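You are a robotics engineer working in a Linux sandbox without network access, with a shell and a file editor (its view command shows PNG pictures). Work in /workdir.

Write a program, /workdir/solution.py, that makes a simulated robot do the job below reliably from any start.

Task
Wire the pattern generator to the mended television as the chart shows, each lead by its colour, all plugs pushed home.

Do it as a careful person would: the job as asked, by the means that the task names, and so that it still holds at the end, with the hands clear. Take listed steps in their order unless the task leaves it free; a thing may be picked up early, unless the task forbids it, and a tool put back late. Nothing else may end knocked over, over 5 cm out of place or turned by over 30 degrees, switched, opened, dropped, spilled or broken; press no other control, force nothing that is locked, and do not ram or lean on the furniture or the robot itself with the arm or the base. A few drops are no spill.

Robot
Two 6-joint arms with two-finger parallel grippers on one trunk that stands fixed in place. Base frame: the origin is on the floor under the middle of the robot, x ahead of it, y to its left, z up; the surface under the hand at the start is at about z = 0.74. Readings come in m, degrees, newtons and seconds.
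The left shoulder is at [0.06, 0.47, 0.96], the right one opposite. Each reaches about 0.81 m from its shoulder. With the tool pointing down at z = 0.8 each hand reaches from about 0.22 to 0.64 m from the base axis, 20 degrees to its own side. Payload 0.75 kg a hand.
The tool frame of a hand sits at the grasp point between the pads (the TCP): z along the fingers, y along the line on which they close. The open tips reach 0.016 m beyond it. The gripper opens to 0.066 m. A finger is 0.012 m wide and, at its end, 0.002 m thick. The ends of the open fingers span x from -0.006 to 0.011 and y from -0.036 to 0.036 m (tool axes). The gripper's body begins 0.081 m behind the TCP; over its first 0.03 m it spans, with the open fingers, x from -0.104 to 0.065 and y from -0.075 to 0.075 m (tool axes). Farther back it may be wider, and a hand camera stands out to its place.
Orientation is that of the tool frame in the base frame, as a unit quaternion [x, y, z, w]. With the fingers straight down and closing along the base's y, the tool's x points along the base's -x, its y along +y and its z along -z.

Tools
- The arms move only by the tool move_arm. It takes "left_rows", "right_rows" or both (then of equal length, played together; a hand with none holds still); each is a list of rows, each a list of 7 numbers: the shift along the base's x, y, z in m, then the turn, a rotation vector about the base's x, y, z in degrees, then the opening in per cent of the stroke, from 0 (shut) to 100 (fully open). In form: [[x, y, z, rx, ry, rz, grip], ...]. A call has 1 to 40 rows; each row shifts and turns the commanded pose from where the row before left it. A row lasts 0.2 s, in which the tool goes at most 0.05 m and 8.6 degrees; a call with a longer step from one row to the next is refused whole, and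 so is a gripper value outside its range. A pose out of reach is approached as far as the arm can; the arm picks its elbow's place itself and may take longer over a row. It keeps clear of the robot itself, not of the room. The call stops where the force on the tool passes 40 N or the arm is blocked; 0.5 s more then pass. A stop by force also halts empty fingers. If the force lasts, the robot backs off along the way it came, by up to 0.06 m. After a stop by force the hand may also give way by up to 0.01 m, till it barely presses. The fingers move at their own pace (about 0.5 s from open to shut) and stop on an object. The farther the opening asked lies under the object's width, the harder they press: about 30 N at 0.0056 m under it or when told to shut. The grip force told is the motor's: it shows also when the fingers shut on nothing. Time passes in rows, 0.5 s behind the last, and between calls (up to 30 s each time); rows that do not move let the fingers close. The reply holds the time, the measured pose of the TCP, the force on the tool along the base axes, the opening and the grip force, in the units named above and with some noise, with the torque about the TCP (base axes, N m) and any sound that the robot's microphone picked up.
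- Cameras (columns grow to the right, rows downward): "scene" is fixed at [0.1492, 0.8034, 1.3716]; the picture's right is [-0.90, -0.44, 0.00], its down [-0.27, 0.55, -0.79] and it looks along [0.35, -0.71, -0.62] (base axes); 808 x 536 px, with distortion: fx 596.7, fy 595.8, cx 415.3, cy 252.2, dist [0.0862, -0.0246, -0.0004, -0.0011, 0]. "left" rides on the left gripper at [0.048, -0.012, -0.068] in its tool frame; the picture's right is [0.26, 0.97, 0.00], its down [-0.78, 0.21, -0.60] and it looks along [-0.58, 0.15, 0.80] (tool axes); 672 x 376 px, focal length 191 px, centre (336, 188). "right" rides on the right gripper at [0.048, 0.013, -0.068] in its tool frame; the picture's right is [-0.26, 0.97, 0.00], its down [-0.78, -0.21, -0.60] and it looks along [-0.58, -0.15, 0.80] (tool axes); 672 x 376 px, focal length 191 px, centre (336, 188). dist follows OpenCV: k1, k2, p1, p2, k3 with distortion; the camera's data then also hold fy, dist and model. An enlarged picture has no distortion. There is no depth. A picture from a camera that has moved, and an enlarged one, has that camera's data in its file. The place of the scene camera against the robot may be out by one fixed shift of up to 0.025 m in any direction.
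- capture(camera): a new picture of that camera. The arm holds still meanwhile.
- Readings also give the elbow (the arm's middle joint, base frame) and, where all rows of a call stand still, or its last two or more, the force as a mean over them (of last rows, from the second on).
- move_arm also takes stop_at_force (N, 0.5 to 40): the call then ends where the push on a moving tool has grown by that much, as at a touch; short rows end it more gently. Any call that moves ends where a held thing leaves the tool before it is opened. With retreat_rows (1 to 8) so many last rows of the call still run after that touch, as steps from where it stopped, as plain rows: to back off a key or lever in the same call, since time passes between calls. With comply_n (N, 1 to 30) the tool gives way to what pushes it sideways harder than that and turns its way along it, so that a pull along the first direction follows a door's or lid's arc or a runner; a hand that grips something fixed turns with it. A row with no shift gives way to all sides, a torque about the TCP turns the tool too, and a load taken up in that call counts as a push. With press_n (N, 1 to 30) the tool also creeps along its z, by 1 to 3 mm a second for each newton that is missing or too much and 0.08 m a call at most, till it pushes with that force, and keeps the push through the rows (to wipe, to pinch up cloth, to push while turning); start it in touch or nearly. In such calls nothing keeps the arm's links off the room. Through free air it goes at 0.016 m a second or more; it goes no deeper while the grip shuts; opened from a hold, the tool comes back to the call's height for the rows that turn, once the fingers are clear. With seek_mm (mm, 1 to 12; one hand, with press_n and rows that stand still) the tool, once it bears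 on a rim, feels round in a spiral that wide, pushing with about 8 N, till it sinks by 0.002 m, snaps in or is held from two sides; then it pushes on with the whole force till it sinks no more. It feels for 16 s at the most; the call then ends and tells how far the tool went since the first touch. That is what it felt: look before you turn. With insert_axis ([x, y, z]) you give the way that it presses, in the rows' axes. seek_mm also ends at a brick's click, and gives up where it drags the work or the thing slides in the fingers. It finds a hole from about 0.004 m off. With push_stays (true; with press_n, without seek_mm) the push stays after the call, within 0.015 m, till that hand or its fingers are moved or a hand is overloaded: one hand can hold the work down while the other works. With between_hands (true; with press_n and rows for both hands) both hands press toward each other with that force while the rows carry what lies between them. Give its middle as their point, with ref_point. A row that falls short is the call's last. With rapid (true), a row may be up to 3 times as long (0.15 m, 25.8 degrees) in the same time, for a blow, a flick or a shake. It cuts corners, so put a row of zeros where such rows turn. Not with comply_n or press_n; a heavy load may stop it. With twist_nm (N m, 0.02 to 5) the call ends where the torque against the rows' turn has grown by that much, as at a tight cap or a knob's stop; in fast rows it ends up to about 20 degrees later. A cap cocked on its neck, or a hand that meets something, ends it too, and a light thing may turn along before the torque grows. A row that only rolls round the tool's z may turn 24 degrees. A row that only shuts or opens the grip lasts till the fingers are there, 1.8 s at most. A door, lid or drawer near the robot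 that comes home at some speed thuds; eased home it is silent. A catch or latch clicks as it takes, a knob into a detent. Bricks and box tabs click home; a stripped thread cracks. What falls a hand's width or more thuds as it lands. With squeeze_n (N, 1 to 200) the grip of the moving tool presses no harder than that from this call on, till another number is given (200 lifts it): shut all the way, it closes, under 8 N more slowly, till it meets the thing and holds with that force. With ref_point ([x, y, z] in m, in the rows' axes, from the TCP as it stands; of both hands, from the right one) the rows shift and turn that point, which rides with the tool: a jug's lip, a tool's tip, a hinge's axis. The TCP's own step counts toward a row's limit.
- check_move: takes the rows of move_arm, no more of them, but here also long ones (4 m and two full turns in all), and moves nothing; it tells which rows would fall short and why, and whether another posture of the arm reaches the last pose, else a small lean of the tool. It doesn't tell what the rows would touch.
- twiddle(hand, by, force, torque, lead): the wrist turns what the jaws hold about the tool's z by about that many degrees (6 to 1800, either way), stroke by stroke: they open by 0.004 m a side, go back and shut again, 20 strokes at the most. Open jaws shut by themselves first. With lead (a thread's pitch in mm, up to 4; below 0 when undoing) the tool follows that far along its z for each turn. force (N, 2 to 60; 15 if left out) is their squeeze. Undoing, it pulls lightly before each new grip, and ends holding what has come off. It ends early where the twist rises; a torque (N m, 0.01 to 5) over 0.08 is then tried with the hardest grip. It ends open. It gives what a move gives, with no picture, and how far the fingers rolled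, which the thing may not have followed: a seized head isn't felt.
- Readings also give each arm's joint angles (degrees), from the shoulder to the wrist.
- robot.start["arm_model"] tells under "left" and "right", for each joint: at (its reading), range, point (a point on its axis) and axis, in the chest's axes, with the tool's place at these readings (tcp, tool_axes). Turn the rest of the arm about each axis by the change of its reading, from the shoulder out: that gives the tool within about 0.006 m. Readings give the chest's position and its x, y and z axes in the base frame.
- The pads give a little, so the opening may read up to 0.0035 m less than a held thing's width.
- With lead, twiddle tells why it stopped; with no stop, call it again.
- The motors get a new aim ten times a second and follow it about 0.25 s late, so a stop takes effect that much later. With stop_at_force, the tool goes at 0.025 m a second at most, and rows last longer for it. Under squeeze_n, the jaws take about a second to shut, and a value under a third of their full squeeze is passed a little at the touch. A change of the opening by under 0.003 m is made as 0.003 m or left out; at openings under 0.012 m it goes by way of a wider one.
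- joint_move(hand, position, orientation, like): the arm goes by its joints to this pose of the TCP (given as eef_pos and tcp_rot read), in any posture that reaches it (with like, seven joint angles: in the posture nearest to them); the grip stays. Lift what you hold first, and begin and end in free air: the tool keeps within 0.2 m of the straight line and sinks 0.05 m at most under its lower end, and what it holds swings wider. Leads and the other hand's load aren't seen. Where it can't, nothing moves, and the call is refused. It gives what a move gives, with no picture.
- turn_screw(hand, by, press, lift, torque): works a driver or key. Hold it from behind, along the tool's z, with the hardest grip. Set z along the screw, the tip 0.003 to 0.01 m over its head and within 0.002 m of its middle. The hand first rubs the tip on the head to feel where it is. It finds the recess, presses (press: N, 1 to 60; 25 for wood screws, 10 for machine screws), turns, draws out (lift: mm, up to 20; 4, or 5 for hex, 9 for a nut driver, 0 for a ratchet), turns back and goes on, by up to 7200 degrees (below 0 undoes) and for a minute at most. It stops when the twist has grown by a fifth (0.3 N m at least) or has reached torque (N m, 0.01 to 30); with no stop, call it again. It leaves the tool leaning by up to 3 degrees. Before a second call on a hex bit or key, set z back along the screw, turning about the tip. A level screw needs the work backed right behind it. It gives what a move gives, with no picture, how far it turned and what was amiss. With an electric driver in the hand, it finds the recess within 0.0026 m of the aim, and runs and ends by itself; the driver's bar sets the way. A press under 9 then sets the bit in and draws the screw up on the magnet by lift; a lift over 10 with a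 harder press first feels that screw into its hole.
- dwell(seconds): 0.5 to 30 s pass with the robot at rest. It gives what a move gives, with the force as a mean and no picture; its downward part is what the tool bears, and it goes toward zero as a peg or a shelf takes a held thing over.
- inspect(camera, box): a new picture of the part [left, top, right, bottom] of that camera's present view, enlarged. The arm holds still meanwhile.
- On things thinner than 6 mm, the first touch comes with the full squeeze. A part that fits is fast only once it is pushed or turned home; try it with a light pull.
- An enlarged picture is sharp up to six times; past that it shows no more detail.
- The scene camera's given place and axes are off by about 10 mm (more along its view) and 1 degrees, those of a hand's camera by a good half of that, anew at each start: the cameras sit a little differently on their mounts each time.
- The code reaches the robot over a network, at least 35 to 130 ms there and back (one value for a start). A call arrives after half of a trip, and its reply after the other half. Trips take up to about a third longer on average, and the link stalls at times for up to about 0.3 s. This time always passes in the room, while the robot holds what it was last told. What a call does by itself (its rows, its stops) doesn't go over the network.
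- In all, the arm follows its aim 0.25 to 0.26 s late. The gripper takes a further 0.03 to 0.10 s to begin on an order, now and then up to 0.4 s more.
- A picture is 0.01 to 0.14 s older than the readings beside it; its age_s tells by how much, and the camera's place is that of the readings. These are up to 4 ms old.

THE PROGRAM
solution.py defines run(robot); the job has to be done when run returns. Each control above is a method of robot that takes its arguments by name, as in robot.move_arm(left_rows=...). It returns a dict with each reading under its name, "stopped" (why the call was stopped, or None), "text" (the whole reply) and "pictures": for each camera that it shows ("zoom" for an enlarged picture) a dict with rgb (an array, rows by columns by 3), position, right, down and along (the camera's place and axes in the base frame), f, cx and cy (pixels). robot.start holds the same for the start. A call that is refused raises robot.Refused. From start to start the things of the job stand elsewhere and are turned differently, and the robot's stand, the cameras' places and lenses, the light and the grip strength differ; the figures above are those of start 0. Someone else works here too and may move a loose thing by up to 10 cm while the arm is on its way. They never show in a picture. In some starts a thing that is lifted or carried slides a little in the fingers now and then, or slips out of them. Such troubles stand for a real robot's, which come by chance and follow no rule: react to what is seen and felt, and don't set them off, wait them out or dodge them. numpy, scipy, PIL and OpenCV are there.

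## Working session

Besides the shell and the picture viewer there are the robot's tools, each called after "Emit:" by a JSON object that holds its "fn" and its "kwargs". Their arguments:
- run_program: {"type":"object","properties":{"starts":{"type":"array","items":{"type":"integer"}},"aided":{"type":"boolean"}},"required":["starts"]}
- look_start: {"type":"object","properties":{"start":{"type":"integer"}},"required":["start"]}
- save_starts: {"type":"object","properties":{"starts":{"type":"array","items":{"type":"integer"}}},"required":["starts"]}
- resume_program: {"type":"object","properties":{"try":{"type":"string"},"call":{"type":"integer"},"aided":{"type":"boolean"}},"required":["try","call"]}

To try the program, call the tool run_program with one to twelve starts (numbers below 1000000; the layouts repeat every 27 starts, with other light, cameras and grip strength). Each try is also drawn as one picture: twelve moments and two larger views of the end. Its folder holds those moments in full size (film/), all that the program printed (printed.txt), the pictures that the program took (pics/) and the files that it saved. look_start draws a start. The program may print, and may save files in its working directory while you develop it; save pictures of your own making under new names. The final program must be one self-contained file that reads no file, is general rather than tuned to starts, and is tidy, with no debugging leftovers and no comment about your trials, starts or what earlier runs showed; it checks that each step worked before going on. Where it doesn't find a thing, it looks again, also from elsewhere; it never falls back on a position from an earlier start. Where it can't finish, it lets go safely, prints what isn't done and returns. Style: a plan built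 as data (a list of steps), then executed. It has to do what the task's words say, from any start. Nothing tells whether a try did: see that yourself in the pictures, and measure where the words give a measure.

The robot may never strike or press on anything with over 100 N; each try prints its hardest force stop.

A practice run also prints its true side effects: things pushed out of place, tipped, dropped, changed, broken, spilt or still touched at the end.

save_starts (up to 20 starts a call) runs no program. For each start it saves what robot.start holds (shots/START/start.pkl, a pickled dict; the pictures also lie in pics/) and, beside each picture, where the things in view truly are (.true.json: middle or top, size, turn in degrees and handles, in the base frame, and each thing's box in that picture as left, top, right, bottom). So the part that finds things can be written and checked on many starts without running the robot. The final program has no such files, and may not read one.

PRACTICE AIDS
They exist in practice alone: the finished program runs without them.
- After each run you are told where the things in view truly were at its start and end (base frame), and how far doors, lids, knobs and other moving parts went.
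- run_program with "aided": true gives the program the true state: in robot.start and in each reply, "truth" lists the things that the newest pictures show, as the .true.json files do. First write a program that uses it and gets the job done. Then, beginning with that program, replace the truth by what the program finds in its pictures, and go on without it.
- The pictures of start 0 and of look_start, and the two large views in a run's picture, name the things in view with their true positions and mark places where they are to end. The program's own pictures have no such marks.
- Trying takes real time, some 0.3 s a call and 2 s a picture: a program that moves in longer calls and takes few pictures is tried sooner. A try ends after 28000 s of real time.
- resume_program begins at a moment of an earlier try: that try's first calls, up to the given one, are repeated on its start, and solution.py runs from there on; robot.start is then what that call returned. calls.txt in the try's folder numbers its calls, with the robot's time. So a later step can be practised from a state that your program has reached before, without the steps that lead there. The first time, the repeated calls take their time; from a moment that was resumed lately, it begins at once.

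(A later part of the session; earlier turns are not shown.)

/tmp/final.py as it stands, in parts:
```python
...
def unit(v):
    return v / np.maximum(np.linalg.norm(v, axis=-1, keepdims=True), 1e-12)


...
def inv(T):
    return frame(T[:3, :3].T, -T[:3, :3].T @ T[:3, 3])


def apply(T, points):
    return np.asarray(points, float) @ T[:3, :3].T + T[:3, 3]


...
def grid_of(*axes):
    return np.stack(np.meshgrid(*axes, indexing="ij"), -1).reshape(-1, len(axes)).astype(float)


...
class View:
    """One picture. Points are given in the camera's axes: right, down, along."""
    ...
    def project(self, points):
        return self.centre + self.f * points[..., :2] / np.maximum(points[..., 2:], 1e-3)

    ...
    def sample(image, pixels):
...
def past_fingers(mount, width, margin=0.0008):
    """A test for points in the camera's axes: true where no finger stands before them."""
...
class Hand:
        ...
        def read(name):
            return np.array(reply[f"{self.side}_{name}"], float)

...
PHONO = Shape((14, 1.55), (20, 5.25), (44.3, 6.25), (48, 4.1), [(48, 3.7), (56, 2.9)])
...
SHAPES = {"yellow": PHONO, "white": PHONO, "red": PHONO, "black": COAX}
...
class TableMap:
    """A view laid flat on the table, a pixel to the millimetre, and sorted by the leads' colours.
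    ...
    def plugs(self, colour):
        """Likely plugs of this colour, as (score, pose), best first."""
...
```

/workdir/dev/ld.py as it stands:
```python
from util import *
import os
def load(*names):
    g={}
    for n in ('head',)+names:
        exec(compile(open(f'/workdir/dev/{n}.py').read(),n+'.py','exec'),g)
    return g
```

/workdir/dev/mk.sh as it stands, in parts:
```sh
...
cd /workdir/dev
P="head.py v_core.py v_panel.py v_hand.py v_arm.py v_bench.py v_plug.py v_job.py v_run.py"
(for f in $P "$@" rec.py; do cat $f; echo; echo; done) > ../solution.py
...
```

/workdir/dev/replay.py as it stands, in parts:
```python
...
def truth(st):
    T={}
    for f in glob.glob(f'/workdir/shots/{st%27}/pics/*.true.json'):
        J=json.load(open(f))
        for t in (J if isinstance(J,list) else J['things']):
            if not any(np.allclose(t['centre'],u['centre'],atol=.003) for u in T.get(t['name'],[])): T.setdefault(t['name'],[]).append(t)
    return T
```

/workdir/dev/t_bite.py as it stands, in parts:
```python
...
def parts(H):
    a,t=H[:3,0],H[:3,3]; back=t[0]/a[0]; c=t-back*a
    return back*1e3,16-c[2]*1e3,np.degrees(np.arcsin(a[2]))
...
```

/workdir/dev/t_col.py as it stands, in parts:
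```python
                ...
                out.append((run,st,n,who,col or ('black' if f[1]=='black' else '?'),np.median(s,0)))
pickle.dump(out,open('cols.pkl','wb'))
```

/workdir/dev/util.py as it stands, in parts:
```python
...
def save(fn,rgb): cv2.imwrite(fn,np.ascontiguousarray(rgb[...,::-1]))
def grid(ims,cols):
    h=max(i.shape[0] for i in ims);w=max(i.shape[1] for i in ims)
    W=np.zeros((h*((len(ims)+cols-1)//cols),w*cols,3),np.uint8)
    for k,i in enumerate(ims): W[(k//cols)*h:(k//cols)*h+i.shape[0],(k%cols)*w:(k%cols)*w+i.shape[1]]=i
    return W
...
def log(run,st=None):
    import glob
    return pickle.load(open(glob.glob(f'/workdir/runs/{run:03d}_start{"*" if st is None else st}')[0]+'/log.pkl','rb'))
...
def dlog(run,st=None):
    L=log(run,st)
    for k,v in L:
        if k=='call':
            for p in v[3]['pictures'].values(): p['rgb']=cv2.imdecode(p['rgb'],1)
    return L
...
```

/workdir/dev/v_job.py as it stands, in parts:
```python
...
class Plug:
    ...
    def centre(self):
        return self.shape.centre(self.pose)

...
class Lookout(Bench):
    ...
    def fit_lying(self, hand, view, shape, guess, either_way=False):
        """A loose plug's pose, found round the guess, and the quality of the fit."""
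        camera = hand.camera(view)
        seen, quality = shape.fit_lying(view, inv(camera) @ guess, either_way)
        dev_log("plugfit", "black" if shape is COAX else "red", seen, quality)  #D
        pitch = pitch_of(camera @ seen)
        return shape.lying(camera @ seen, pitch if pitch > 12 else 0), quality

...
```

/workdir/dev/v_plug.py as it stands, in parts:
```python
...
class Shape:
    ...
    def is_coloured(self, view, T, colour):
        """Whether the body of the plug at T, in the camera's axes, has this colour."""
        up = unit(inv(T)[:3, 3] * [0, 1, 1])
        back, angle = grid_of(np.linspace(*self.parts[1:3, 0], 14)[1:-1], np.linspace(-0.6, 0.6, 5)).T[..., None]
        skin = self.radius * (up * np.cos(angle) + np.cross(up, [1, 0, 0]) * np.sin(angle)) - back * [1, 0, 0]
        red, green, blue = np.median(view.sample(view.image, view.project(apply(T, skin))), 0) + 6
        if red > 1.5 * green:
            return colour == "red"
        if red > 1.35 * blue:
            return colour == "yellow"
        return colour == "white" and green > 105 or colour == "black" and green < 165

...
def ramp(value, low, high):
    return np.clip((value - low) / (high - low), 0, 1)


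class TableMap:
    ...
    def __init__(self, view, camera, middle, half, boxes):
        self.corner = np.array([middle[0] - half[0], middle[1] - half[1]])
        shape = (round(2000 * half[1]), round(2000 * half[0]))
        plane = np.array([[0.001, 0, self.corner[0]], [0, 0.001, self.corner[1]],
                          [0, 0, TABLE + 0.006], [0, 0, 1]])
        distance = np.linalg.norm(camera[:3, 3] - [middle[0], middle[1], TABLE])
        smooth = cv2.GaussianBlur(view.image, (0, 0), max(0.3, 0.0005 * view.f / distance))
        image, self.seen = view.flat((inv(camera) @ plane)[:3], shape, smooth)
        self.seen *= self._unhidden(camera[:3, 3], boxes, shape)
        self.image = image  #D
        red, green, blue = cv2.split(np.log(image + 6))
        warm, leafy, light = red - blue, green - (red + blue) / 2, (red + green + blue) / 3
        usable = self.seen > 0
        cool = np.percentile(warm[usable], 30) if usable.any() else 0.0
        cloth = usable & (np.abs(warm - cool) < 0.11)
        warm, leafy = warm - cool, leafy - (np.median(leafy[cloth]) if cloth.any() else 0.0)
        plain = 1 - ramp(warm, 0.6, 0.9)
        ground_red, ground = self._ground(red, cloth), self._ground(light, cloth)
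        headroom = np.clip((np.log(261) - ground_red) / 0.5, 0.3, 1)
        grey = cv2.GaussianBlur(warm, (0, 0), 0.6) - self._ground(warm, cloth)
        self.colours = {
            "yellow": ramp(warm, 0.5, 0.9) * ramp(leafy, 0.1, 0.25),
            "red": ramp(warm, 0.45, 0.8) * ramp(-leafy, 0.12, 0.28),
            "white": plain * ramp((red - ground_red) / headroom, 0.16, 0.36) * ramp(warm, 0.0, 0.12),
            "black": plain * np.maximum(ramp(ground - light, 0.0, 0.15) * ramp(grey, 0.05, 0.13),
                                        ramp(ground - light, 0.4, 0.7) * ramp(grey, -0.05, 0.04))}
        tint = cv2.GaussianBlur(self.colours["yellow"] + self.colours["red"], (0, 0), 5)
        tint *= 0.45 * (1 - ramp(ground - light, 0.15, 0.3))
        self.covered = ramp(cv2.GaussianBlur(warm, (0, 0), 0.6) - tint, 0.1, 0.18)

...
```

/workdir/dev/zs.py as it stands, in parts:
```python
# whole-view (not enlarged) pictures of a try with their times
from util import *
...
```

Emit:
{"fn": "run_program", "kwargs": {"starts": [279,212,208,219,206,293,80,269,286,242]}}

```text
start 279: the program ran to its end; ended at 182 s after 107 calls; force stops 0; side effects: none; picture: runs/053_start279/film.png
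truly, at the start (base frame, m): yellow lead middle [0.411, -0.009, 0.742]; yellow plug middle [0.428, 0.282, 0.746], turned -4.0 degrees; yellow plug middle [0.397, -0.299, 0.746], turned -6.0 degrees; white lead middle [0.302, 0.057, 0.742]; white plug middle [0.286, 0.348, 0.746], turned 3.0 degrees; white plug middle [0.32, -0.233, 0.746], turned 1.0 degrees; red lead middle [0.465, -0.01, 0.742]; red plug middle [0.487, 0.28, 0.746], turned 178.0 degrees; red plug middle [0.445, -0.3, 0.746], turned 177.0 degrees; black lead middle [0.353, -0.034, 0.742]; black plug middle [0.348, 0.255, 0.747], turned 0.0 degrees; black plug middle [0.36, -0.323, 0.747], turned 1.0 degrees; mended television middle [0.671, -0.234, 0.862], turned -99.0 degrees; pattern generator middle [0.603, 0.07, 0.788], turned -82.0 degrees
truly, at the end (base frame, m): yellow lead middle [0.411, -0.009, 0.742]; yellow plug middle [0.428, 0.282, 0.746], turned -4.0 degrees; yellow plug middle [0.397, -0.299, 0.746], turned -6.0 degrees; white lead middle [0.302, 0.057, 0.742]; white plug middle [0.286, 0.348, 0.746], turned 3.0 degrees; white plug middle [0.32, -0.233, 0.746], turned 1.0 degrees; red lead middle [0.465, -0.01, 0.742]; red plug middle [0.445, -0.3, 0.746], turned 177.0 degrees; black lead middle [0.353, -0.034, 0.742]; black plug middle [0.348, 0.255, 0.747], turned 0.0 degrees; black plug middle [0.36, -0.323, 0.747], turned 1.0 degrees; blue fuse pack middle [0.372, -0.74, 0.751], turned -84.0 degrees; green battery pack middle [0.502, -0.74, 0.749], turned -95.0 degrees; mended television middle [0.671, -0.234, 0.862], turned -99.0 degrees; brown flat box lid flap middle [0.452, -0.834, 0.741], turned to 0.0 degrees (shut 90.0, open 0.0)
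truly, parts that move: brown flat box lid flap turns from 90 (shut) to 0 (open) degrees: 0 at the start, 0 to 0 on the way, 0 at the end
found 8 [] [('w', 292, 341), ('y', 400, -298), ('w', 323, -230), ('y', 436, 274)]
cpu 16

start 212: the program ran to its end; ended at 234 s after 125 calls; force stops 0; side effects: none; picture: runs/053_start212/film.png
truly, at the start (base frame, m): yellow lead middle [0.282, 0.1, 0.742]; yellow plug middle [0.278, 0.391, 0.746], turned -1.0 degrees; yellow plug middle [0.288, -0.191, 0.746], turned -2.0 degrees; white lead middle [0.264, -0.112, 0.742]; white plug middle [0.266, 0.179, 0.746], turned -1.0 degrees; white plug middle [0.263, -0.403, 0.746], turned -3.0 degrees; red lead middle [0.453, -0.028, 0.742]; red plug middle [0.491, 0.261, 0.746], turned 175.0 degrees; red plug middle [0.417, -0.317, 0.746], turned 174.0 degrees; black lead middle [0.33, 0.055, 0.742]; black plug middle [0.328, 0.344, 0.747], turned 0.0 degrees; black plug middle [0.334, -0.234, 0.747], turned 0.0 degrees; pattern generator middle [0.612, 0.118, 0.788], turned -95.0 degrees; mended television middle [0.622, -0.175, 0.862], turned -100.0 degrees
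truly, at the end (base frame, m): yellow lead middle [0.282, 0.1, 0.742]; yellow plug middle [0.278, 0.391, 0.746], turned -1.0 degrees; yellow plug middle [0.288, -0.191, 0.746], turned -2.0 degrees; white lead middle [0.264, -0.112, 0.742]; white plug middle [0.266, 0.179, 0.746], turned -1.0 degrees; white plug middle [0.263, -0.403, 0.746], turned -3.0 degrees; red lead middle [0.453, -0.028, 0.742]; red plug middle [0.491, 0.261, 0.746], turned 175.0 degrees; red plug middle [0.417, -0.317, 0.746], turned 174.0 degrees; black lead middle [0.33, 0.055, 0.742]; black plug middle [0.328, 0.344, 0.747], turned 0.0 degrees; black plug middle [0.334, -0.234, 0.747], turned 0.0 degrees; blue fuse pack middle [0.322, -0.69, 0.751], turned -84.0 degrees; green battery pack middle [0.452, -0.69, 0.749], turned -95.0 degrees; mended television middle [0.622, -0.175, 0.862], turned -100.0 degrees
truly, parts that move: brown flat box lid flap turns from 90 (shut) to 0 (open) degrees: 0 at the start, 0 to 0 on the way, 0 at the end; brown flat box left lid wing turns from 90 (shut) to 0 (open) degrees: 0 at the start, 0 to 0 on the way, 0 at the end
found 7 ['yellow'] [('w', 265, 175), ('w', 293, -189), ('y', 275, 387)]
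cpu 20

start 208: the program ran to its end; ended at 198 s after 119 calls; force stops 0; side effects: none; picture: runs/053_start208/film.png
truly, at the start (base frame, m): yellow lead middle [0.359, -0.033, 0.743]; yellow plug middle [0.339, 0.256, 0.746], turned 4.0 degrees; yellow plug middle [0.392, -0.319, 0.746], turned -150.0 degrees; white lead middle [0.287, -0.114, 0.742]; white plug middle [0.321, 0.175, 0.746], turned -7.0 degrees; white plug middle [0.254, -0.403, 0.746], turned -9.0 degrees; red lead middle [0.408, -0.117, 0.743]; red plug middle [0.399, 0.173, 0.746], turned 0.0 degrees; red plug middle [0.412, -0.407, 0.746], turned -177.0 degrees; black lead middle [0.38, -0.227, 0.742]; black plug middle [0.442, 0.052, 0.747], turned -14.0 degrees; black plug middle [0.315, -0.506, 0.747], turned -13.0 degrees; mended television middle [0.608, -0.283, 0.862], turned -107.0 degrees; pattern generator middle [0.597, 0.033, 0.788], turned -102.0 degrees
truly, at the end (base frame, m): yellow lead middle [0.359, -0.033, 0.743]; yellow plug middle [0.339, 0.256, 0.746], turned 4.0 degrees; yellow plug middle [0.392, -0.319, 0.746], turned -150.0 degrees; white lead middle [0.287, -0.114, 0.742]; white plug middle [0.321, 0.175, 0.746], turned -7.0 degrees; white plug middle [0.254, -0.403, 0.746], turned -9.0 degrees; red lead middle [0.408, -0.117, 0.743]; red plug middle [0.399, 0.173, 0.746], turned 0.0 degrees; red plug middle [0.412, -0.407, 0.746], turned -177.0 degrees; black lead middle [0.38, -0.227, 0.742]; black plug middle [0.442, 0.052, 0.747], turned -14.0 degrees; black plug middle [0.315, -0.506, 0.747], turned -13.0 degrees; mended television middle [0.608, -0.283, 0.862], turned -107.0 degrees
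found 8 [] [('w', 320, 173), ('y', 338, 254), ('y', 391, -315), ('w', 253, -399)]
cpu 22

start 219: the program ran to its end; ended at 209 s after 122 calls; force stops 0; side effects: none; picture: runs/053_start219/film.png
truly, at the start (base frame, m): yellow lead middle [0.376, 0.051, 0.742]; yellow plug middle [0.397, 0.34, 0.746], turned -178.0 degrees; yellow plug middle [0.369, -0.239, 0.746], turned -4.0 degrees; white lead middle [0.292, -0.026, 0.742]; white plug middle [0.292, 0.265, 0.746], turned 0.0 degrees; white plug middle [0.294, -0.317, 0.746], turned -2.0 degrees; red lead middle [0.445, -0.082, 0.743]; red plug middle [0.414, 0.205, 0.746], turned -172.0 degrees; red plug middle [0.482, -0.369, 0.746], turned 1.0 degrees; black lead middle [0.394, 0.102, 0.746]; black plug middle [0.331, 0.384, 0.747], turned -166.0 degrees; black plug middle [0.471, -0.177, 0.747], turned 9.0 degrees; pattern generator middle [0.553, 0.136, 0.788], turned -78.0 degrees; mended television middle [0.65, -0.169, 0.862], turned -94.0 degrees; wiring chart middle [0.733, 0.169, 0.88], turned -86.0 degrees
truly, at the end (base frame, m): yellow lead middle [0.376, 0.051, 0.742]; yellow plug middle [0.397, 0.34, 0.746], turned -178.0 degrees; yellow plug middle [0.369, -0.239, 0.746], turned -4.0 degrees; white lead middle [0.292, -0.026, 0.742]; white plug middle [0.292, 0.265, 0.746], turned 0.0 degrees; white plug middle [0.294, -0.317, 0.746], turned -2.0 degrees; red lead middle [0.445, -0.082, 0.743]; red plug middle [0.414, 0.205, 0.746], turned -172.0 degrees; red plug middle [0.482, -0.369, 0.746], turned 1.0 degrees; black lead middle [0.394, 0.102, 0.746]; black plug middle [0.331, 0.384, 0.747], turned -166.0 degrees; black plug middle [0.471,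 -0.177, 0.747], turned 9.0 degrees; blue fuse pack middle [0.322, -0.69, 0.751], turned -84.0 degrees; green battery pack middle [0.452, -0.69, 0.749], turned -95.0 degrees; brown flat box lid flap middle [0.402, -0.784, 0.741], turned to 0.0 degrees (shut 90.0, open 0.0); mended television middle [0.65, -0.169, 0.862], turned -94.0 degrees
truly, parts that move: brown flat box left lid wing turns from 90 (shut) to 0 (open) degrees: 0 at the start, 0 to 0 on the way, 0 at the end; brown flat box lid flap turns from 90 (shut) to 0 (open) degrees: 0 at the start, 0 to 0 on the way, 0 at the end
found 8 [] [('y', 394, 333), ('w', 289, 258), ('y', 366, -241), ('w', 290, -315)]
cpu 27

start 206: the program ran to its end; ended at 192 s after 108 calls; force stops 0; side effects: none; picture: runs/053_start206/film.png
truly, at the start (base frame, m): yellow lead middle [0.443, -0.22, 0.743]; yellow plug middle [0.474, 0.06, 0.746], turned -18.0 degrees; yellow plug middle [0.441, -0.506, 0.746], turned -2.0 degrees; white lead middle [0.269, 0.013, 0.742]; white plug middle [0.308, 0.302, 0.746], turned -8.0 degrees; white plug middle [0.232, -0.275, 0.746], turned -10.0 degrees; red lead middle [0.455, -0.097, 0.744]; red plug middle [0.47, 0.186, 0.746], turned -13.0 degrees; red plug middle [0.45, -0.383, 0.746], turned -174.0 degrees; black lead middle [0.38, -0.157, 0.742]; black plug middle [0.385, 0.132, 0.747], turned -2.0 degrees; black plug middle [0.377, -0.446, 0.747], turned -1.0 degrees; mended television middle [0.659, -0.203, 0.862], turned -89.0 degrees
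truly, at the end (base frame, m): yellow lead middle [0.443, -0.22, 0.743]; yellow plug middle [0.474, 0.06, 0.746], turned -18.0 degrees; yellow plug middle [0.441, -0.506, 0.746], turned -2.0 degrees; white lead middle [0.269, 0.013, 0.742]; white plug middle [0.308, 0.302, 0.746], turned -8.0 degrees; white plug middle [0.232, -0.275, 0.746], turned -10.0 degrees; red lead middle [0.455, -0.097, 0.744]; red plug middle [0.47, 0.186, 0.746], turned -13.0 degrees; red plug middle [0.45, -0.383, 0.746], turned -174.0 degrees; black lead middle [0.38, -0.157, 0.742]; black plug middle [0.385, 0.132, 0.747], turned -2.0 degrees; black plug middle [0.377, -0.446, 0.747], turned -1.0 degrees; blue fuse pack middle [0.322, -0.74, 0.751], turned -84.0 degrees; green battery pack middle [0.452, -0.74, 0.749], turned -95.0 degrees; mended television middle [0.659, -0.203, 0.862], turned -89.0 degrees; brown flat box lid flap middle [0.402, -0.834, 0.741], turned to 0.0 degrees (shut 90.0, open 0.0)
truly, parts that move: brown flat box lid flap turns from 90 (shut) to 0 (open) degrees: 0 at the start, 0 to 0 on the way, 0 at the end
found 8 [] [('y', 473, 53), ('w', 308, 296), ('w', 230, -271), ('y', 436, -504)]
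cpu 17

start 293: the program ran to its end; ended at 191 s after 110 calls; force stops 0; side effects: none; picture: runs/053_start293/film.png
truly, at the start (base frame, m): yellow lead middle [0.282, 0.1, 0.742]; yellow plug middle [0.278, 0.391, 0.746], turned -1.0 degrees; yellow plug middle [0.288, -0.191, 0.746], turned -2.0 degrees; white lead middle [0.264, -0.112, 0.742]; white plug middle [0.266, 0.179, 0.746], turned -1.0 degrees; white plug middle [0.263, -0.403, 0.746], turned -3.0 degrees; red lead middle [0.453, -0.028, 0.742]; red plug middle [0.49, 0.261, 0.746], turned 175.0 degrees; red plug middle [0.417, -0.316, 0.746], turned 174.0 degrees; black lead middle [0.33, 0.055, 0.742]; black plug middle [0.328, 0.344, 0.747], turned 0.0 degrees; black plug middle [0.334, -0.234, 0.747], turned 0.0 degrees; pattern generator middle [0.612, 0.118, 0.788], turned -95.0 degrees; mended television middle [0.622, -0.175, 0.862], turned -100.0 degrees; wiring chart middle [0.75, 0.163, 0.88], turned -90.0 degrees
truly, at the end (base frame, m): yellow lead middle [0.282, 0.1, 0.742]; yellow plug middle [0.278, 0.391, 0.746], turned -1.0 degrees; yellow plug middle [0.288, -0.191, 0.746], turned -2.0 degrees; white lead middle [0.264, -0.112, 0.742]; white plug middle [0.266, 0.179, 0.746], turned -1.0 degrees; white plug middle [0.263, -0.403, 0.746], turned -3.0 degrees; red lead middle [0.453, -0.028, 0.742]; red plug middle [0.417, -0.316, 0.746], turned 174.0 degrees; black lead middle [0.33, 0.055, 0.742]; black plug middle [0.328, 0.344, 0.747], turned 0.0 degrees; black plug middle [0.334, -0.234, 0.747], turned 0.0 degrees; blue fuse pack middle [0.322, -0.69, 0.751], turned -84.0 degrees; green battery pack middle [0.452, -0.69, 0.749], turned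 -95.0 degrees; brown flat box lid flap middle [0.402, -0.784, 0.741], turned to 0.0 degrees (shut 90.0, open 0.0); mended television middle [0.622, -0.175, 0.862], turned -100.0 degrees
truly, parts that move: brown flat box lid flap turns from 90 (shut) to 0 (open) degrees: 0 at the start, 0 to 0 on the way, 0 at the end; brown flat box left lid wing turns from 90 (shut) to 0 (open) degrees: 0 at the start, 0 to 0 on the way, 0 at the end
found 8 [] [('y', 292, -186), ('w', 267, 176), ('w', 270, -382), ('y', 276, 388)]
cpu 18

start 80: the program ran to its end; ended at 232 s after 131 calls; force stops 0; side effects: none; picture: runs/053_start80/film.png
truly, at the start (base frame, m): yellow lead middle [0.361, -0.081, 0.743]; yellow plug middle [0.379, 0.209, 0.746], turned -179.0 degrees; yellow plug middle [0.357, -0.371, 0.746], turned -3.0 degrees; white lead middle [0.26, 0.009, 0.742]; white plug middle [0.26, 0.3, 0.746], turned 0.0 degrees; white plug middle [0.261, -0.282, 0.746], turned -2.0 degrees; red lead middle [0.403, -0.059, 0.744]; red plug middle [0.346, 0.22, 0.746], turned 0.0 degrees; red plug middle [0.461, -0.338, 0.746], turned -164.0 degrees; black lead middle [0.358, 0.099, 0.743]; black plug middle [0.306, 0.379, 0.747], turned 7.0 degrees; black plug middle [0.42, -0.178, 0.747], turned -146.0 degrees; pattern generator middle [0.594, 0.166, 0.788], turned -75.0 degrees; mended television middle [0.611, -0.148, 0.862], turned -91.0 degrees; wiring chart middle [0.758, 0.172, 0.88], turned -88.0 degrees
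truly, at the end (base frame, m): yellow lead middle [0.361, -0.081, 0.743]; yellow plug middle [0.379, 0.209, 0.746], turned -179.0 degrees; yellow plug middle [0.357, -0.371, 0.746], turned -3.0 degrees; white lead middle [0.26, 0.009, 0.742]; white plug middle [0.26, 0.3, 0.746], turned 0.0 degrees; white plug middle [0.261, -0.282, 0.746], turned -2.0 degrees; red lead middle [0.403, -0.059, 0.744]; red plug middle [0.346, 0.22, 0.746], turned 0.0 degrees; red plug middle [0.461, -0.338, 0.746], turned -164.0 degrees; black lead middle [0.358, 0.099, 0.743]; black plug middle [0.306, 0.379, 0.747], turned 7.0 degrees; black plug middle [0.42, -0.178, 0.747], turned -146.0 degrees; blue fuse pack middle [0.322, -0.69, 0.751], turned -84.0 degrees; green battery pack middle [0.452, -0.69, 0.749], turned -95.0 degrees; brown flat box lid flap middle [0.402, -0.784, 0.741], turned to 0.0 degrees (shut 90.0, open 0.0); mended television middle [0.611, -0.148, 0.862], turned -91.0 degrees
truly, parts that move: brown flat box lid flap turns from 90 (shut) to 0 (open) degrees: 0 at the start, 0 to 0 on the way, 0 at the end; brown flat box left lid wing turns from 90 (shut) to 0 (open) degrees: 0 at the start, 0 to 0 on the way, 0 at the end; brown flat box lid turns from 90 (shut) to 0 (open) degrees: 0 at the start, 0 to 0 on the way, 0 at the end
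found 7 ['yellow'] [('w', 269, 294), ('y', 387, 201), ('w', 360, -370)]
cpu 19

start 269: the program ran to its end; ended at 197 s after 119 calls; force stops 0; side effects: none; picture: runs/053_start269/film.png
truly, at the start (base frame, m): yellow lead middle [0.361, -0.081, 0.743]; yellow plug middle [0.379, 0.209, 0.746], turned -179.0 degrees; yellow plug middle [0.357, -0.371, 0.746], turned -3.0 degrees; white lead middle [0.26, 0.009, 0.742]; white plug middle [0.26, 0.3, 0.746], turned 0.0 degrees; white plug middle [0.261, -0.282, 0.746], turned -2.0 degrees; red lead middle [0.403, -0.059, 0.744]; red plug middle [0.346, 0.22, 0.746], turned 0.0 degrees; red plug middle [0.461, -0.338, 0.746], turned -164.0 degrees; black lead middle [0.358, 0.099, 0.743]; black plug middle [0.306, 0.379, 0.747], turned 7.0 degrees; black plug middle [0.42, -0.178, 0.747], turned -146.0 degrees; pattern generator middle [0.594, 0.166, 0.788], turned -75.0 degrees; mended television middle [0.611, -0.148, 0.862], turned -91.0 degrees; wiring chart middle [0.758, 0.172, 0.88], turned -88.0 degrees
truly, at the end (base frame, m): yellow lead middle [0.361, -0.081, 0.743]; yellow plug middle [0.379, 0.209, 0.746], turned -179.0 degrees; yellow plug middle [0.357, -0.371, 0.746], turned -3.0 degrees; white lead middle [0.26, 0.009, 0.742]; white plug middle [0.26, 0.3, 0.746], turned 0.0 degrees; white plug middle [0.261, -0.282, 0.746], turned -2.0 degrees; red lead middle [0.403, -0.059, 0.744]; red plug middle [0.346, 0.22, 0.746], turned 0.0 degrees; red plug middle [0.461, -0.338, 0.746], turned -164.0 degrees; black lead middle [0.358, 0.099, 0.743]; black plug middle [0.306, 0.379, 0.747], turned 7.0 degrees; black plug middle [0.42, -0.178, 0.747], turned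 -146.0 degrees; blue fuse pack middle [0.322, -0.69, 0.751], turned -84.0 degrees; green battery pack middle [0.452, -0.69, 0.749], turned -95.0 degrees; brown flat box lid flap middle [0.402, -0.784, 0.741], turned to 0.0 degrees (shut 90.0, open 0.0); mended television middle [0.611, -0.148, 0.862], turned -91.0 degrees
truly, parts that move: brown flat box lid flap turns from 90 (shut) to 0 (open) degrees: 0 at the start, 0 to 0 on the way, 0 at the end; brown flat box lid turns from 90 (shut) to 0 (open) degrees: 0 at the start, 0 to 0 on the way, 0 at the end
found 8 [] [('y', 389, 200), ('w', 270, 293), ('y', 361, -371), ('w', 265, -280)]
cpu 23

start 286: the program ran to its end; ended at 194 s after 117 calls; force stops 0; side effects: none; picture: runs/053_start286/film.png
truly, at the start (base frame, m): yellow lead middle [0.382, -0.026, 0.744]; yellow plug middle [0.381, 0.259, 0.746], turned -178.0 degrees; yellow plug middle [0.387, -0.311, 0.746], turned 2.0 degrees; white lead middle [0.257, -0.059, 0.742]; white plug middle [0.272, 0.231, 0.746], turned -3.0 degrees; white plug middle [0.244, -0.35, 0.746], turned -5.0 degrees; red lead middle [0.363, 0.088, 0.743]; red plug middle [0.361, 0.371, 0.746], turned -1.0 degrees; red plug middle [0.383, -0.189, 0.746], turned -145.0 degrees; black lead middle [0.317, -0.059, 0.742]; black plug middle [0.328, 0.229, 0.747], turned -3.0 degrees; black plug middle [0.308, -0.348, 0.747], turned -3.0 degrees; pattern generator middle [0.596, 0.095, 0.788], turned -93.0 degrees; mended television middle [0.622, -0.203, 0.862], turned -103.0 degrees; wiring chart middle [0.741, 0.205, 0.88], turned -94.0 degrees
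truly, at the end (base frame, m): yellow lead middle [0.382, -0.026, 0.744]; yellow plug middle [0.381, 0.259, 0.746], turned -178.0 degrees; yellow plug middle [0.387, -0.311, 0.746], turned 2.0 degrees; white lead middle [0.257, -0.059, 0.742]; white plug middle [0.272, 0.231, 0.746], turned -3.0 degrees; white plug middle [0.244, -0.35, 0.746], turned -5.0 degrees; red lead middle [0.363, 0.088, 0.743]; red plug middle [0.361, 0.371, 0.746], turned -1.0 degrees; red plug middle [0.383, -0.189, 0.746], turned -145.0 degrees; black lead middle [0.317, -0.059, 0.742]; black plug middle [0.328, 0.229, 0.747], turned -3.0 degrees; black plug middle [0.308, -0.348, 0.747], turned -3.0 degrees; green battery pack middle [0.452, -0.69, 0.749], turned -95.0 degrees; brown flat box lid flap middle [0.402, -0.784, 0.741], turned to 0.0 degrees (shut 90.0, open 0.0); mended television middle [0.622, -0.203, 0.862], turned -103.0 degrees
truly, parts that move: brown flat box lid flap turns from 90 (shut) to 0 (open) degrees: 0 at the start, 0 to 0 on the way, 0 at the end; brown flat box left lid wing turns from 90 (shut) to 0 (open) degrees: 0 at the start, 0 to 0 on the way, 0 at the end
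found 8 [] [('y', 379, 258), ('w', 269, 229), ('y', 387, -304), ('w', 246, -345)]
cpu 24

start 242: the program ran to its end; ended at 210 s after 126 calls; force stops 0; side effects: none; picture: runs/053_start242/film.png
truly, at the start (base frame, m): yellow lead middle [0.361, -0.081, 0.743]; yellow plug middle [0.378, 0.209, 0.746], turned -179.0 degrees; yellow plug middle [0.357, -0.371, 0.746], turned -3.0 degrees; white lead middle [0.26, 0.009, 0.742]; white plug middle [0.26, 0.3, 0.746], turned 0.0 degrees; white plug middle [0.261, -0.282, 0.746], turned -2.0 degrees; red lead middle [0.403, -0.058, 0.744]; red plug middle [0.346, 0.22, 0.746], turned 0.0 degrees; red plug middle [0.461, -0.338, 0.746], turned -164.0 degrees; black lead middle [0.358, 0.1, 0.743]; black plug middle [0.306, 0.379, 0.747], turned 7.0 degrees; black plug middle [0.42, -0.177, 0.747], turned -146.0 degrees; pattern generator middle [0.594, 0.167, 0.788], turned -75.0 degrees; mended television middle [0.611, -0.147, 0.862], turned -91.0 degrees
truly, at the end (base frame, m): yellow lead middle [0.361, -0.081, 0.743]; yellow plug middle [0.378, 0.209, 0.746], turned -179.0 degrees; yellow plug middle [0.357, -0.371, 0.746], turned -3.0 degrees; white lead middle [0.26, 0.009, 0.742]; white plug middle [0.26, 0.3, 0.746], turned 0.0 degrees; white plug middle [0.261, -0.282, 0.746], turned -2.0 degrees; red lead middle [0.403, -0.058, 0.744]; red plug middle [0.346, 0.22, 0.746], turned 0.0 degrees; red plug middle [0.461, -0.338, 0.746], turned -164.0 degrees; black lead middle [0.358, 0.1, 0.743]; black plug middle [0.306, 0.379, 0.747], turned 7.0 degrees; black plug middle [0.42, -0.177, 0.747], turned -146.0 degrees; mended television middle [0.611, -0.147,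 0.862], turned -91.0 degrees
truly, parts that move: brown flat box lid flap turns from 90 (shut) to 0 (open) degrees: 0 at the start, 0 to 0 on the way, 0 at the end; brown flat box left lid wing turns from 90 (shut) to 0 (open) degrees: 0 at the start, 0 to 0 on the way, 0 at the end
found 8 [] [('y', 389, 201), ('w', 270, 294), ('y', 362, -372), ('w', 266, -279)]
cpu 21
```

```bash
cd /workdir/dev && cat > t_col2.py <<'E'
from ld import *
from replay import truth
import glob,re
globals().update(load('v_core','v_panel','v_hand','v_arm','v_bench','v_plug'))
def body(view,shape,T):
    up=unit(inv(T)[:3,3]*[0,1,1]); side=np.cross(up,[1,0,0])
    b,a=grid_of(np.linspace(*shape.parts[1:3,0],14)[1:-1],np.linspace(-.6,.6,5)).T
    P=apply(T,np.outer(b,[-1,0,0])+shape.radius*(np.outer(np.cos(a),up)+np.outer(np.sin(a),side)))
    return np.median(view.sample(view.image,view.project(P)),0)
ims=[];posts=[]
for d in sorted(glob.glob('/workdir/runs/053_*')):
    st=int(d.split('start')[1]); T=truth(st); out={'yellow':[],'white':[]}
    for k,v in dlog(53,st):
        if k=='call' and v[3]['pictures']: pic=list(v[3]['pictures'].values())[0]
        if k=='note' and v[0]=='post': posts.append((st,pic,*v[1:]))
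        if k=='note' and v[0]=='cu':
            _,side,C,M,w,pose=v; view=View(pic); view.visible=past_fingers(M,w)
            seen,q=PHONO.fit_lying(view,inv(C)@pose,True); c=PHONO.centre(C@seen)
            col=min(('yellow','white'),key=lambda n:min(np.linalg.norm(c[:2]-t['centre'][:2]) for t in T[n+' plug']))
            if q>.7: out[col].append((side[0],body(view,PHONO,seen),np.median(view.image.reshape(-1,3),0)))
    for col,L in out.items():
        L.sort(key=lambda l:(l[1][0]+6)/(l[1][2]+6)*(1 if col=='yellow' else -1))
        print(st,col,len(L),' '.join(f'{s}{b.astype(int).tolist()}/{t.astype(int).tolist()}'.replace(' ','') for s,b,t in L[:2]+L[-1:]))
pickle.dump(posts,open('/tmp/posts.pkl','wb'))
D=pickle.load(open('cols.pkl','rb'))
W=sorted([d for d in D if d[4]=='white'],key=lambda d:-(d[5][0]+6)/(d[5][2]+6))
for d in W[:16]: print(d[:4],d[5].round(),((d[5][0]+6)/(d[5][2]+6)).round(2))
E
python t_col2.py
```

```text
206 yellow 3 r[254,235,102]/[158,167,182] r[254,224,86]/[161,171,187] l[234,201,63]/[107,122,139]
206 white 9 r[255,241,232]/[122,130,127] r[254,252,243]/[139,150,169] l[243,245,249]/[131,149,171]
208 yellow 11 l[254,254,169]/[180,204,232] l[254,254,160]/[158,180,204] r[253,233,58]/[131,143,158]
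208 white 7 r[246,242,240]/[133,152,178] l[254,254,254]/[161,181,204] l[254,254,254]/[163,183,206]
212 yellow 5 l[254,254,216]/[180,213,246] r[218,221,144]/[126,156,179] r[223,227,130]/[135,167,197]
212 white 4 l[254,254,254]/[177,208,242] l[254,254,254]/[175,208,239] l[244,249,254]/[155,183,209]
219 yellow 8 r[254,250,122]/[159,180,209] r[253,241,119]/[146,167,193] l[192,173,60]/[119,134,154]
219 white 8 r[248,239,232]/[150,170,198] r[252,243,235]/[151,173,202] l[200,199,200]/[126,142,165]
242 yellow 11 r[222,191,64]/[108,127,145] r[231,200,63]/[114,136,155] l[196,153,34]/[93,99,103]
242 white 8 l[221,201,183]/[100,106,110] l[215,196,178]/[98,104,108] r[226,223,219]/[98,119,141]
269 yellow 10 r[254,243,113]/[133,164,203] r[227,212,99]/[115,142,177] r[227,201,51]/[112,142,177]
269 white 8 r[250,251,254]/[106,134,173] r[239,239,243]/[97,126,164] l[163,168,182]/[75,91,114]
279 yellow 9 r[224,224,143]/[141,170,196] l[254,254,159]/[178,203,226] l[253,243,97]/[168,190,212]
279 white 8 r[252,253,250]/[155,189,219] r[233,233,231]/[140,169,197] l[254,254,254]/[164,189,216]
286 yellow 10 l[244,211,67]/[128,143,160] l[248,218,67]/[124,139,155] r[208,168,30]/[94,106,119]
286 white 7 r[244,233,223]/[93,108,125] r[250,242,236]/[102,116,133] l[242,245,244]/[115,132,148]
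293 yellow 5 l[254,254,138]/[149,173,194] r[254,247,106]/[127,156,183] r[254,248,82]/[136,166,194]
293 white 4 l[254,254,254]/[141,165,186] l[254,254,254]/[137,161,181] l[254,254,254]/[155,181,203]
80 yellow 11 r[254,254,187]/[172,203,237] r[254,254,186]/[175,205,239] l[251,244,117]/[154,173,194]
80 white 3 l[254,254,254]/[171,194,220] l[234,235,236]/[156,177,200] l[230,230,231]/[146,165,186]
(40, 50, 353, 'hand') [201. 168.  39.] 4.56
(40, 50, 359, 'hand') [199. 169.  40.] 4.46
(40, 50, 347, 'hand') [253. 221.  53.] 4.36
(40, 50, 371, 'hand') [250. 212.  53.] 4.34
(40, 50, 332, 'confirm') [255. 241.  85.] 2.87
(31, 38, 57, 'confirm') [249. 242. 109.] 2.23
(40, 46, 49, 'confirm') [254. 241. 115.] 2.15
(40, 50, 68, 'confirm') [241. 237. 114.] 2.05
(40, 49, 682, 'hand') [113. 107.  97.] 1.15
(40, 46, 801, 'hand') [132. 123. 115.] 1.14
(40, 46, 825, 'hand') [131. 123. 116.] 1.12
(31, 38, 626, 'hand') [224. 208. 199.] 1.12
(31, 38, 642, 'hand') [190. 175. 168.] 1.12
(31, 35, 467, 'hand') [93. 87. 82.] 1.12
(31, 38, 620, 'hand') [171. 158. 152.] 1.12
(40, 46, 813, 'hand') [163. 153. 146.] 1.11
```

```bash
cd /workdir/dev && cat >> t_col2.py <<'E'
E
python - <<'E'
import re
s=open('/workdir/dev/t_col2.py').read()
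s=s[:s.index("    for col,L in out.items():")]+'''    for col,L in out.items(): ALL[col]+=[(st,b) for s,b,t in L]
D=pickle.load(open('cols.pkl','rb'))
for d in D:
    r,g,b=d[5]+6
    if d[4] in ALL and not(d[4]=='white' and r/b>1.5): ALL[d[4]].append((d[1],d[5]))
for c in ALL:
    A=np.log(np.array([b for s,b in ALL[c]])+6); lf=A[:,1]-(A[:,0]+A[:,2])/2; o=np.argsort(lf)
    print(c,len(A),'leafy',lf[o[:4]].round(3),lf[o[-6:]].round(3),[(ALL[c][i][0],ALL[c][i][1].round().tolist()) for i in (*o[:2],*o[-3:])])
'''
s=s.replace("ims=[];","ALL={c:[] for c in SHAPES};")
open('/workdir/dev/t_col3.py','w').write(s)
E
python t_col3.py
cat > t_map.py <<'E'
from ld import *
from replay import truth
import sys
globals().update(load('v_core','v_panel','v_hand','v_arm','v_bench','v_plug'))
P=pickle.load(open('/tmp/posts.pkl','rb')); S={}; FP=[]; ims=[]
for st,pic,side,C,M,w,boxes,y in P:
    v=View(pic); v.visible=past_fingers(M,w); T=truth(st)
    m=TableMap(v,C,(.39,y),(.21,.3),boxes); hit=S.setdefault(st,{})
    for col in SHAPES:
        for sc,pose in m.plugs(col):
            c=SHAPES[col].centre(pose); ts=sorted(T[col+' plug'],key=lambda t:-t['centre'][1])
            d=[np.linalg.norm(c[:2]-t['centre'][:2]) for t in ts]; k=int(np.argmin(d))
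            if d[k]<.025: hit.setdefault((col,k),[]).append(sc)
            elif sc>.68: FP.append((st,col[0],round(float(sc),2)))
    if st in map(int,sys.argv[1:]) and sum(1 for i in ims if i[0]==(st,side))<1:
        L=m.colours; lay=np.dstack([L['red']+L['yellow']+L['white'],L['yellow']+L['white']+.6*L['black'],L['white']+L['black']])*m.seen[...,None]
        ims.append(((st,side),np.vstack([np.rot90(m.image.astype(np.uint8)),np.rot90((255*lay.clip(0,1)).astype(np.uint8))])))
for st,h in S.items(): print(st,' '.join(f'{c[0]}{k}:{max(h.get((c,k),[0])):.2f}/{sum(s>.68 for s in h.get((c,k),[]))}' for c in SHAPES for k in (0,1)))
print(len(FP),FP)
if ims: save('/tmp/o.png',cv2.resize(grid([i[1] for i in ims],4),None,fx=.65,fy=.65,interpolation=cv2.INTER_AREA))
E
python t_map.py 212 80
```

```text
yellow 515 leafy [0.021 0.081 0.149 0.15 ] [0.742 0.743 0.753 0.753 0.754 0.802] [(35, [123.0, 58.0, 25.0]), (212, [255.0, 255.0, 216.0]), (34, [219.0, 186.0, 31.0]), (44, [119.0, 99.0, 13.0]), (44, [151.0, 127.0, 17.0])]
white 461 leafy [-0.037 -0.035 -0.034 -0.034] [0.026 0.027 0.028 0.029 0.029 0.037] [(29, [153.0, 150.0, 159.0]), (29, [163.0, 159.0, 168.0]), (34, [209.0, 212.0, 204.0]), (49, [121.0, 120.0, 112.0]), (34, [141.0, 143.0, 135.0])]
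red 451 leafy [-0.581 -0.579 -0.578 -0.578] [-0.001  0.003  0.034  0.07   0.08   0.093] [(28, [176.0, 47.0, 43.0]), (30, [126.0, 33.0, 30.0]), (44, [98.0, 45.0, 16.0]), (44, [89.0, 41.0, 14.0]), (44, [91.0, 45.0, 16.0])]
black 687 leafy [-0.078 -0.073 -0.068 -0.066] [0.018 0.018 0.021 0.034 0.037 0.07 ] [(28, [35.0, 33.0, 38.0]), (31, [60.0, 61.0, 72.0]), (49, [26.0, 27.0, 25.0]), (44, [59.0, 49.0, 37.0]), (44, [45.0, 39.0, 29.0])]
206 y0:1.07/6 y1:0.95/2 w0:1.08/4 w1:1.09/4 r0:1.08/4 r1:1.05/4 b0:1.06/5 b1:1.07/5
208 y0:0.81/4 y1:1.07/4 w0:1.06/6 w1:1.06/2 r0:1.06/6 r1:1.07/4 b0:1.05/8 b1:1.08/3
212 y0:0.78/2 y1:0.55/0 w0:1.04/3 w1:1.09/2 r0:0.99/3 r1:1.05/5 b0:0.97/5 b1:1.08/5
219 y0:0.95/3 y1:0.87/5 w0:1.09/5 w1:1.09/4 r0:1.08/6 r1:1.03/2 b0:0.97/3 b1:1.03/7
242 y0:1.08/6 y1:1.09/5 w0:1.10/3 w1:1.09/3 r0:1.07/6 r1:1.06/3 b0:1.01/2 b1:0.89/7
269 y0:1.08/6 y1:1.03/5 w0:1.09/3 w1:1.10/3 r0:1.07/6 r1:1.04/4 b0:1.00/2 b1:0.92/6
279 y0:0.79/1 y1:0.89/3 w0:1.07/3 w1:1.09/5 r0:1.01/3 r1:1.03/4 b0:0.98/6 b1:1.08/4
286 y0:1.06/6 y1:1.08/4 w0:1.10/3 w1:1.10/3 r0:1.01/3 r1:1.07/7 b0:1.02/6 b1:1.02/4
293 y0:0.87/2 y1:0.99/5 w0:1.05/4 w1:1.09/2 r0:1.04/3 r1:1.06/4 b0:0.99/4 b1:1.08/5
80 y0:0.78/3 y1:0.61/0 w0:1.09/3 w1:1.09/4 r0:0.99/6 r1:1.05/4 b0:0.98/2 b1:0.89/6
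119 [(206, 'b', 0.75), (206, 'b', 0.71), (206, 'b', 0.71), (206, 'b', 0.68), (206, 'b', 0.7), (206, 'y', 0.74), (206, 'w', 0.71), (206, 'w', 0.7), (206, 'b', 0.75), (206, 'b', 0.69), (206, 'b', 0.83), (206, 'r', 0.7), (206, 'b', 0.85), (206, 'b', 0.75), (208, 'w', 0.83), (208, 'b', 0.83), (208, 'b', 0.74), (208, 'b', 0.68), (208, 'w', 0.84), (208, 'b', 0.83), (208, 'b', 0.79), (208, 'b', 0.71), (208, 'b', 0.7), (208, 'b', 0.69), (208, 'b', 0.7), (208, 'b', 0.76), (208, 'b', 0.84), (208, 'b', 0.82), (208, 'b', 0.77), (212, 'b', 0.76), (212, 'b', 0.69), (212, 'b', 0.7), (212, 'b', 0.83), (212, 'w', 0.76), (212, 'b', 0.74), (212, 'b', 0.71), (212, 'b', 0.71), (212, 'b', 0.69), (212, 'w', 0.69), (212, 'w', 0.81), (212, 'b', 0.75), (212, 'b', 0.7), (212, 'w', 0.68), (212, 'w', 0.75), (219, 'b', 0.78), (219, 'b', 0.77), (219, 'b', 0.68), (219, 'b', 0.71), (219, 'b', 0.81), (219, 'b', 0.79), (219, 'b', 0.73), (219, 'b', 0.69), (219, 'w', 0.83), (219, 'b', 0.82), (219, 'r', 0.73), (219, 'b', 0.73), (219, 'b', 0.83), (219, 'b', 0.8), (219, 'b', 0.79), (242, 'w', 0.68), (242, 'b', 0.68), (242, 'b', 0.71), (242, 'b', 0.7), (242, 'b', 0.7), (242, 'w', 0.78), (242, 'b', 0.7), (242, 'r', 0.68), (242, 'r', 0.7), (269, 'b', 0.71), (269, 'b', 0.79), (269, 'w', 0.71), (269, 'b', 0.74), (269, 'w', 0.81), (269, 'b', 0.7), (269, 'r', 0.7), (269, 'r', 0.7), (279, 'w', 0.79), (279, 'w', 0.83), (279, 'w', 0.79), (279, 'w', 0.79), (279, 'b', 0.69), (279, 'b', 0.75), (286, 'b', 0.8), (286, 'b', 0.71), (286, 'b', 0.72), (286, 'b', 0.69), (286, 'b', 0.78), (286, 'b', 0.74), (286, 'b', 0.68), (286, 'w', 0.68), (286, 'b', 0.74), (286, 'b', 0.74), (286, 'b', 0.72), (286, 'b', 0.69), (286, 'b', 0.85), (286, 'w', 0.81), (286, 'b', 0.77), (286, 'b', 0.69), (286, 'b', 0.79), (293, 'b', 0.75), (293, 'b', 0.68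), (293, 'w', 0.69), (293, 'b', 0.72), (293, 'b', 0.69), (293, 'b', 0.68), (293, 'w', 0.84), (293, 'b', 0.72), (80, 'w', 0.78), (80, 'w', 0.86), (80, 'b', 0.73), (80, 'b', 0.68), (80, 'b', 0.69), (80, 'w', 0.77), (80, 'b', 0.73), (80, 'w', 0.81), (80, 'w', 0.78), (80, 'b', 0.73), (80, 'w', 0.8), (80, 'w', 0.76)]
```

View /tmp/o.png

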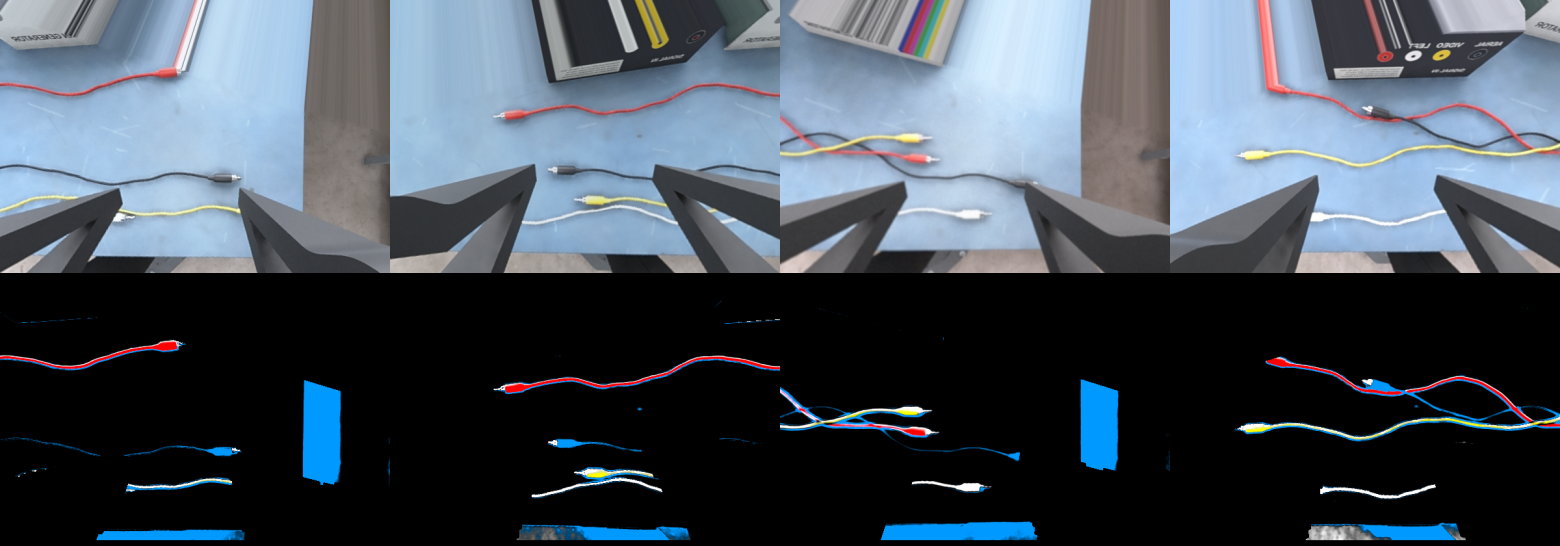

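```bash
cd /workdir/dev && cp v_plug.py v_plug_046.txt && python - <<'E'
s=open('v_plug.py').read()
s=s.replace('''        """Whether the body of the plug at T, in the camera's axes, has this colour."""
''','''        """Whether the body of the plug at T, in the camera's axes, has this colour.

        Strong light bleaches yellow; it then differs from white by having more green than red and blue together.
        """
''').replace("more green than red and blue together","green above the mean of red and blue")
s=s.replace('''        if red > 1.35 * blue:
''','''        if red > 1.35 * blue or green > max(165, 1.05 * np.sqrt(red * blue)):
''')
s=s.replace('''        self.colours = {
            "yellow": ramp(warm, 0.5, 0.9) * ramp(leafy, 0.1, 0.25),
''','''        bright = ramp((red - ground_red) / headroom, 0.16, 0.36) * ramp(warm, 0.0, 0.12)
        creamy = ramp(leafy, 0.04, 0.09)
        self.colours = {
            "yellow": np.maximum(ramp(warm, 0.5, 0.9) * ramp(leafy, 0.1, 0.25), bright * creamy),
''')
s=s.replace('''plain * ramp((red - ground_red) / headroom, 0.16, 0.36) * ramp(warm, 0.0, 0.12),''','''plain * bright * (1 - creamy),''')
open('v_plug.py','w').write(s)
E
diff v_plug_046.txt v_plug.py; sed -i "s/print(len(FP),FP)/print(len(FP),[f for f in FP if f[1] in 'wy'])/" t_map.py; python t_map.py 212 80
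```

```text
95c95,98
<         """Whether the body of the plug at T, in the camera's axes, has this colour."""
---
>         """Whether the body of the plug at T, in the camera's axes, has this colour.
> 
>         Strong light bleaches yellow; it then differs from white by having green above the mean of red and blue.
>         """
102c105
<         if red > 1.35 * blue:
---
>         if red > 1.35 * blue or green > max(165, 1.05 * np.sqrt(red * blue)):
165a169,170
>         bright = ramp((red - ground_red) / headroom, 0.16, 0.36) * ramp(warm, 0.0, 0.12)
>         creamy = ramp(leafy, 0.04, 0.09)
167c172
<             "yellow": ramp(warm, 0.5, 0.9) * ramp(leafy, 0.1, 0.25),
---
>             "yellow": np.maximum(ramp(warm, 0.5, 0.9) * ramp(leafy, 0.1, 0.25), bright * creamy),
169c174
<             "white": plain * ramp((red - ground_red) / headroom, 0.16, 0.36) * ramp(warm, 0.0, 0.12),
---
>             "white": plain * bright * (1 - creamy),
206 y0:1.07/6 y1:1.07/2 w0:1.08/4 w1:1.09/4 r0:1.08/4 r1:1.05/4 b0:1.06/5 b1:1.07/5
208 y0:1.03/6 y1:1.08/4 w0:1.06/6 w1:1.06/2 r0:1.06/6 r1:1.07/4 b0:1.05/8 b1:1.08/3
212 y0:1.06/2 y1:1.07/4 w0:1.09/3 w1:1.09/2 r0:0.99/3 r1:1.05/5 b0:0.97/5 b1:1.08/5
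219 y0:1.09/3 y1:1.05/5 w0:1.09/5 w1:1.09/4 r0:1.08/6 r1:1.03/2 b0:0.97/3 b1:1.03/7
242 y0:1.09/6 y1:1.08/5 w0:1.10/3 w1:1.09/3 r0:1.07/6 r1:1.06/3 b0:1.01/2 b1:0.89/7
269 y0:1.09/6 y1:1.08/5 w0:1.09/3 w1:1.10/3 r0:1.07/6 r1:1.04/4 b0:1.00/2 b1:0.92/6
279 y0:0.96/4 y1:1.07/5 w0:1.07/3 w1:1.09/5 r0:1.01/3 r1:1.03/4 b0:0.98/6 b1:1.08/4
286 y0:1.08/6 y1:1.09/4 w0:1.10/3 w1:1.10/3 r0:1.01/3 r1:1.07/7 b0:1.02/6 b1:1.02/4
293 y0:1.07/2 y1:1.08/5 w0:1.10/4 w1:1.09/2 r0:1.04/3 r1:1.06/4 b0:0.99/4 b1:1.08/5
80 y0:1.05/6 y1:1.05/5 w0:1.09/3 w1:1.09/4 r0:0.99/6 r1:1.05/4 b0:0.98/2 b1:0.89/6
111 [(206, 'y', 0.69), (206, 'y', 0.71), (206, 'w', 0.71), (206, 'w', 0.7), (206, 'y', 0.69), (206, 'y', 0.69), (206, 'y', 0.69), (212, 'w', 0.69), (212, 'w', 0.85), (219, 'w', 0.86), (242, 'w', 0.68), (242, 'w', 0.81), (269, 'w', 0.71), (269, 'w', 0.9), (279, 'w', 0.79), (279, 'w', 0.79), (286, 'w', 0.68), (286, 'w', 0.85), (293, 'w', 0.7), (293, 'y', 0.71), (293, 'w', 0.87), (80, 'w', 0.85)]
```

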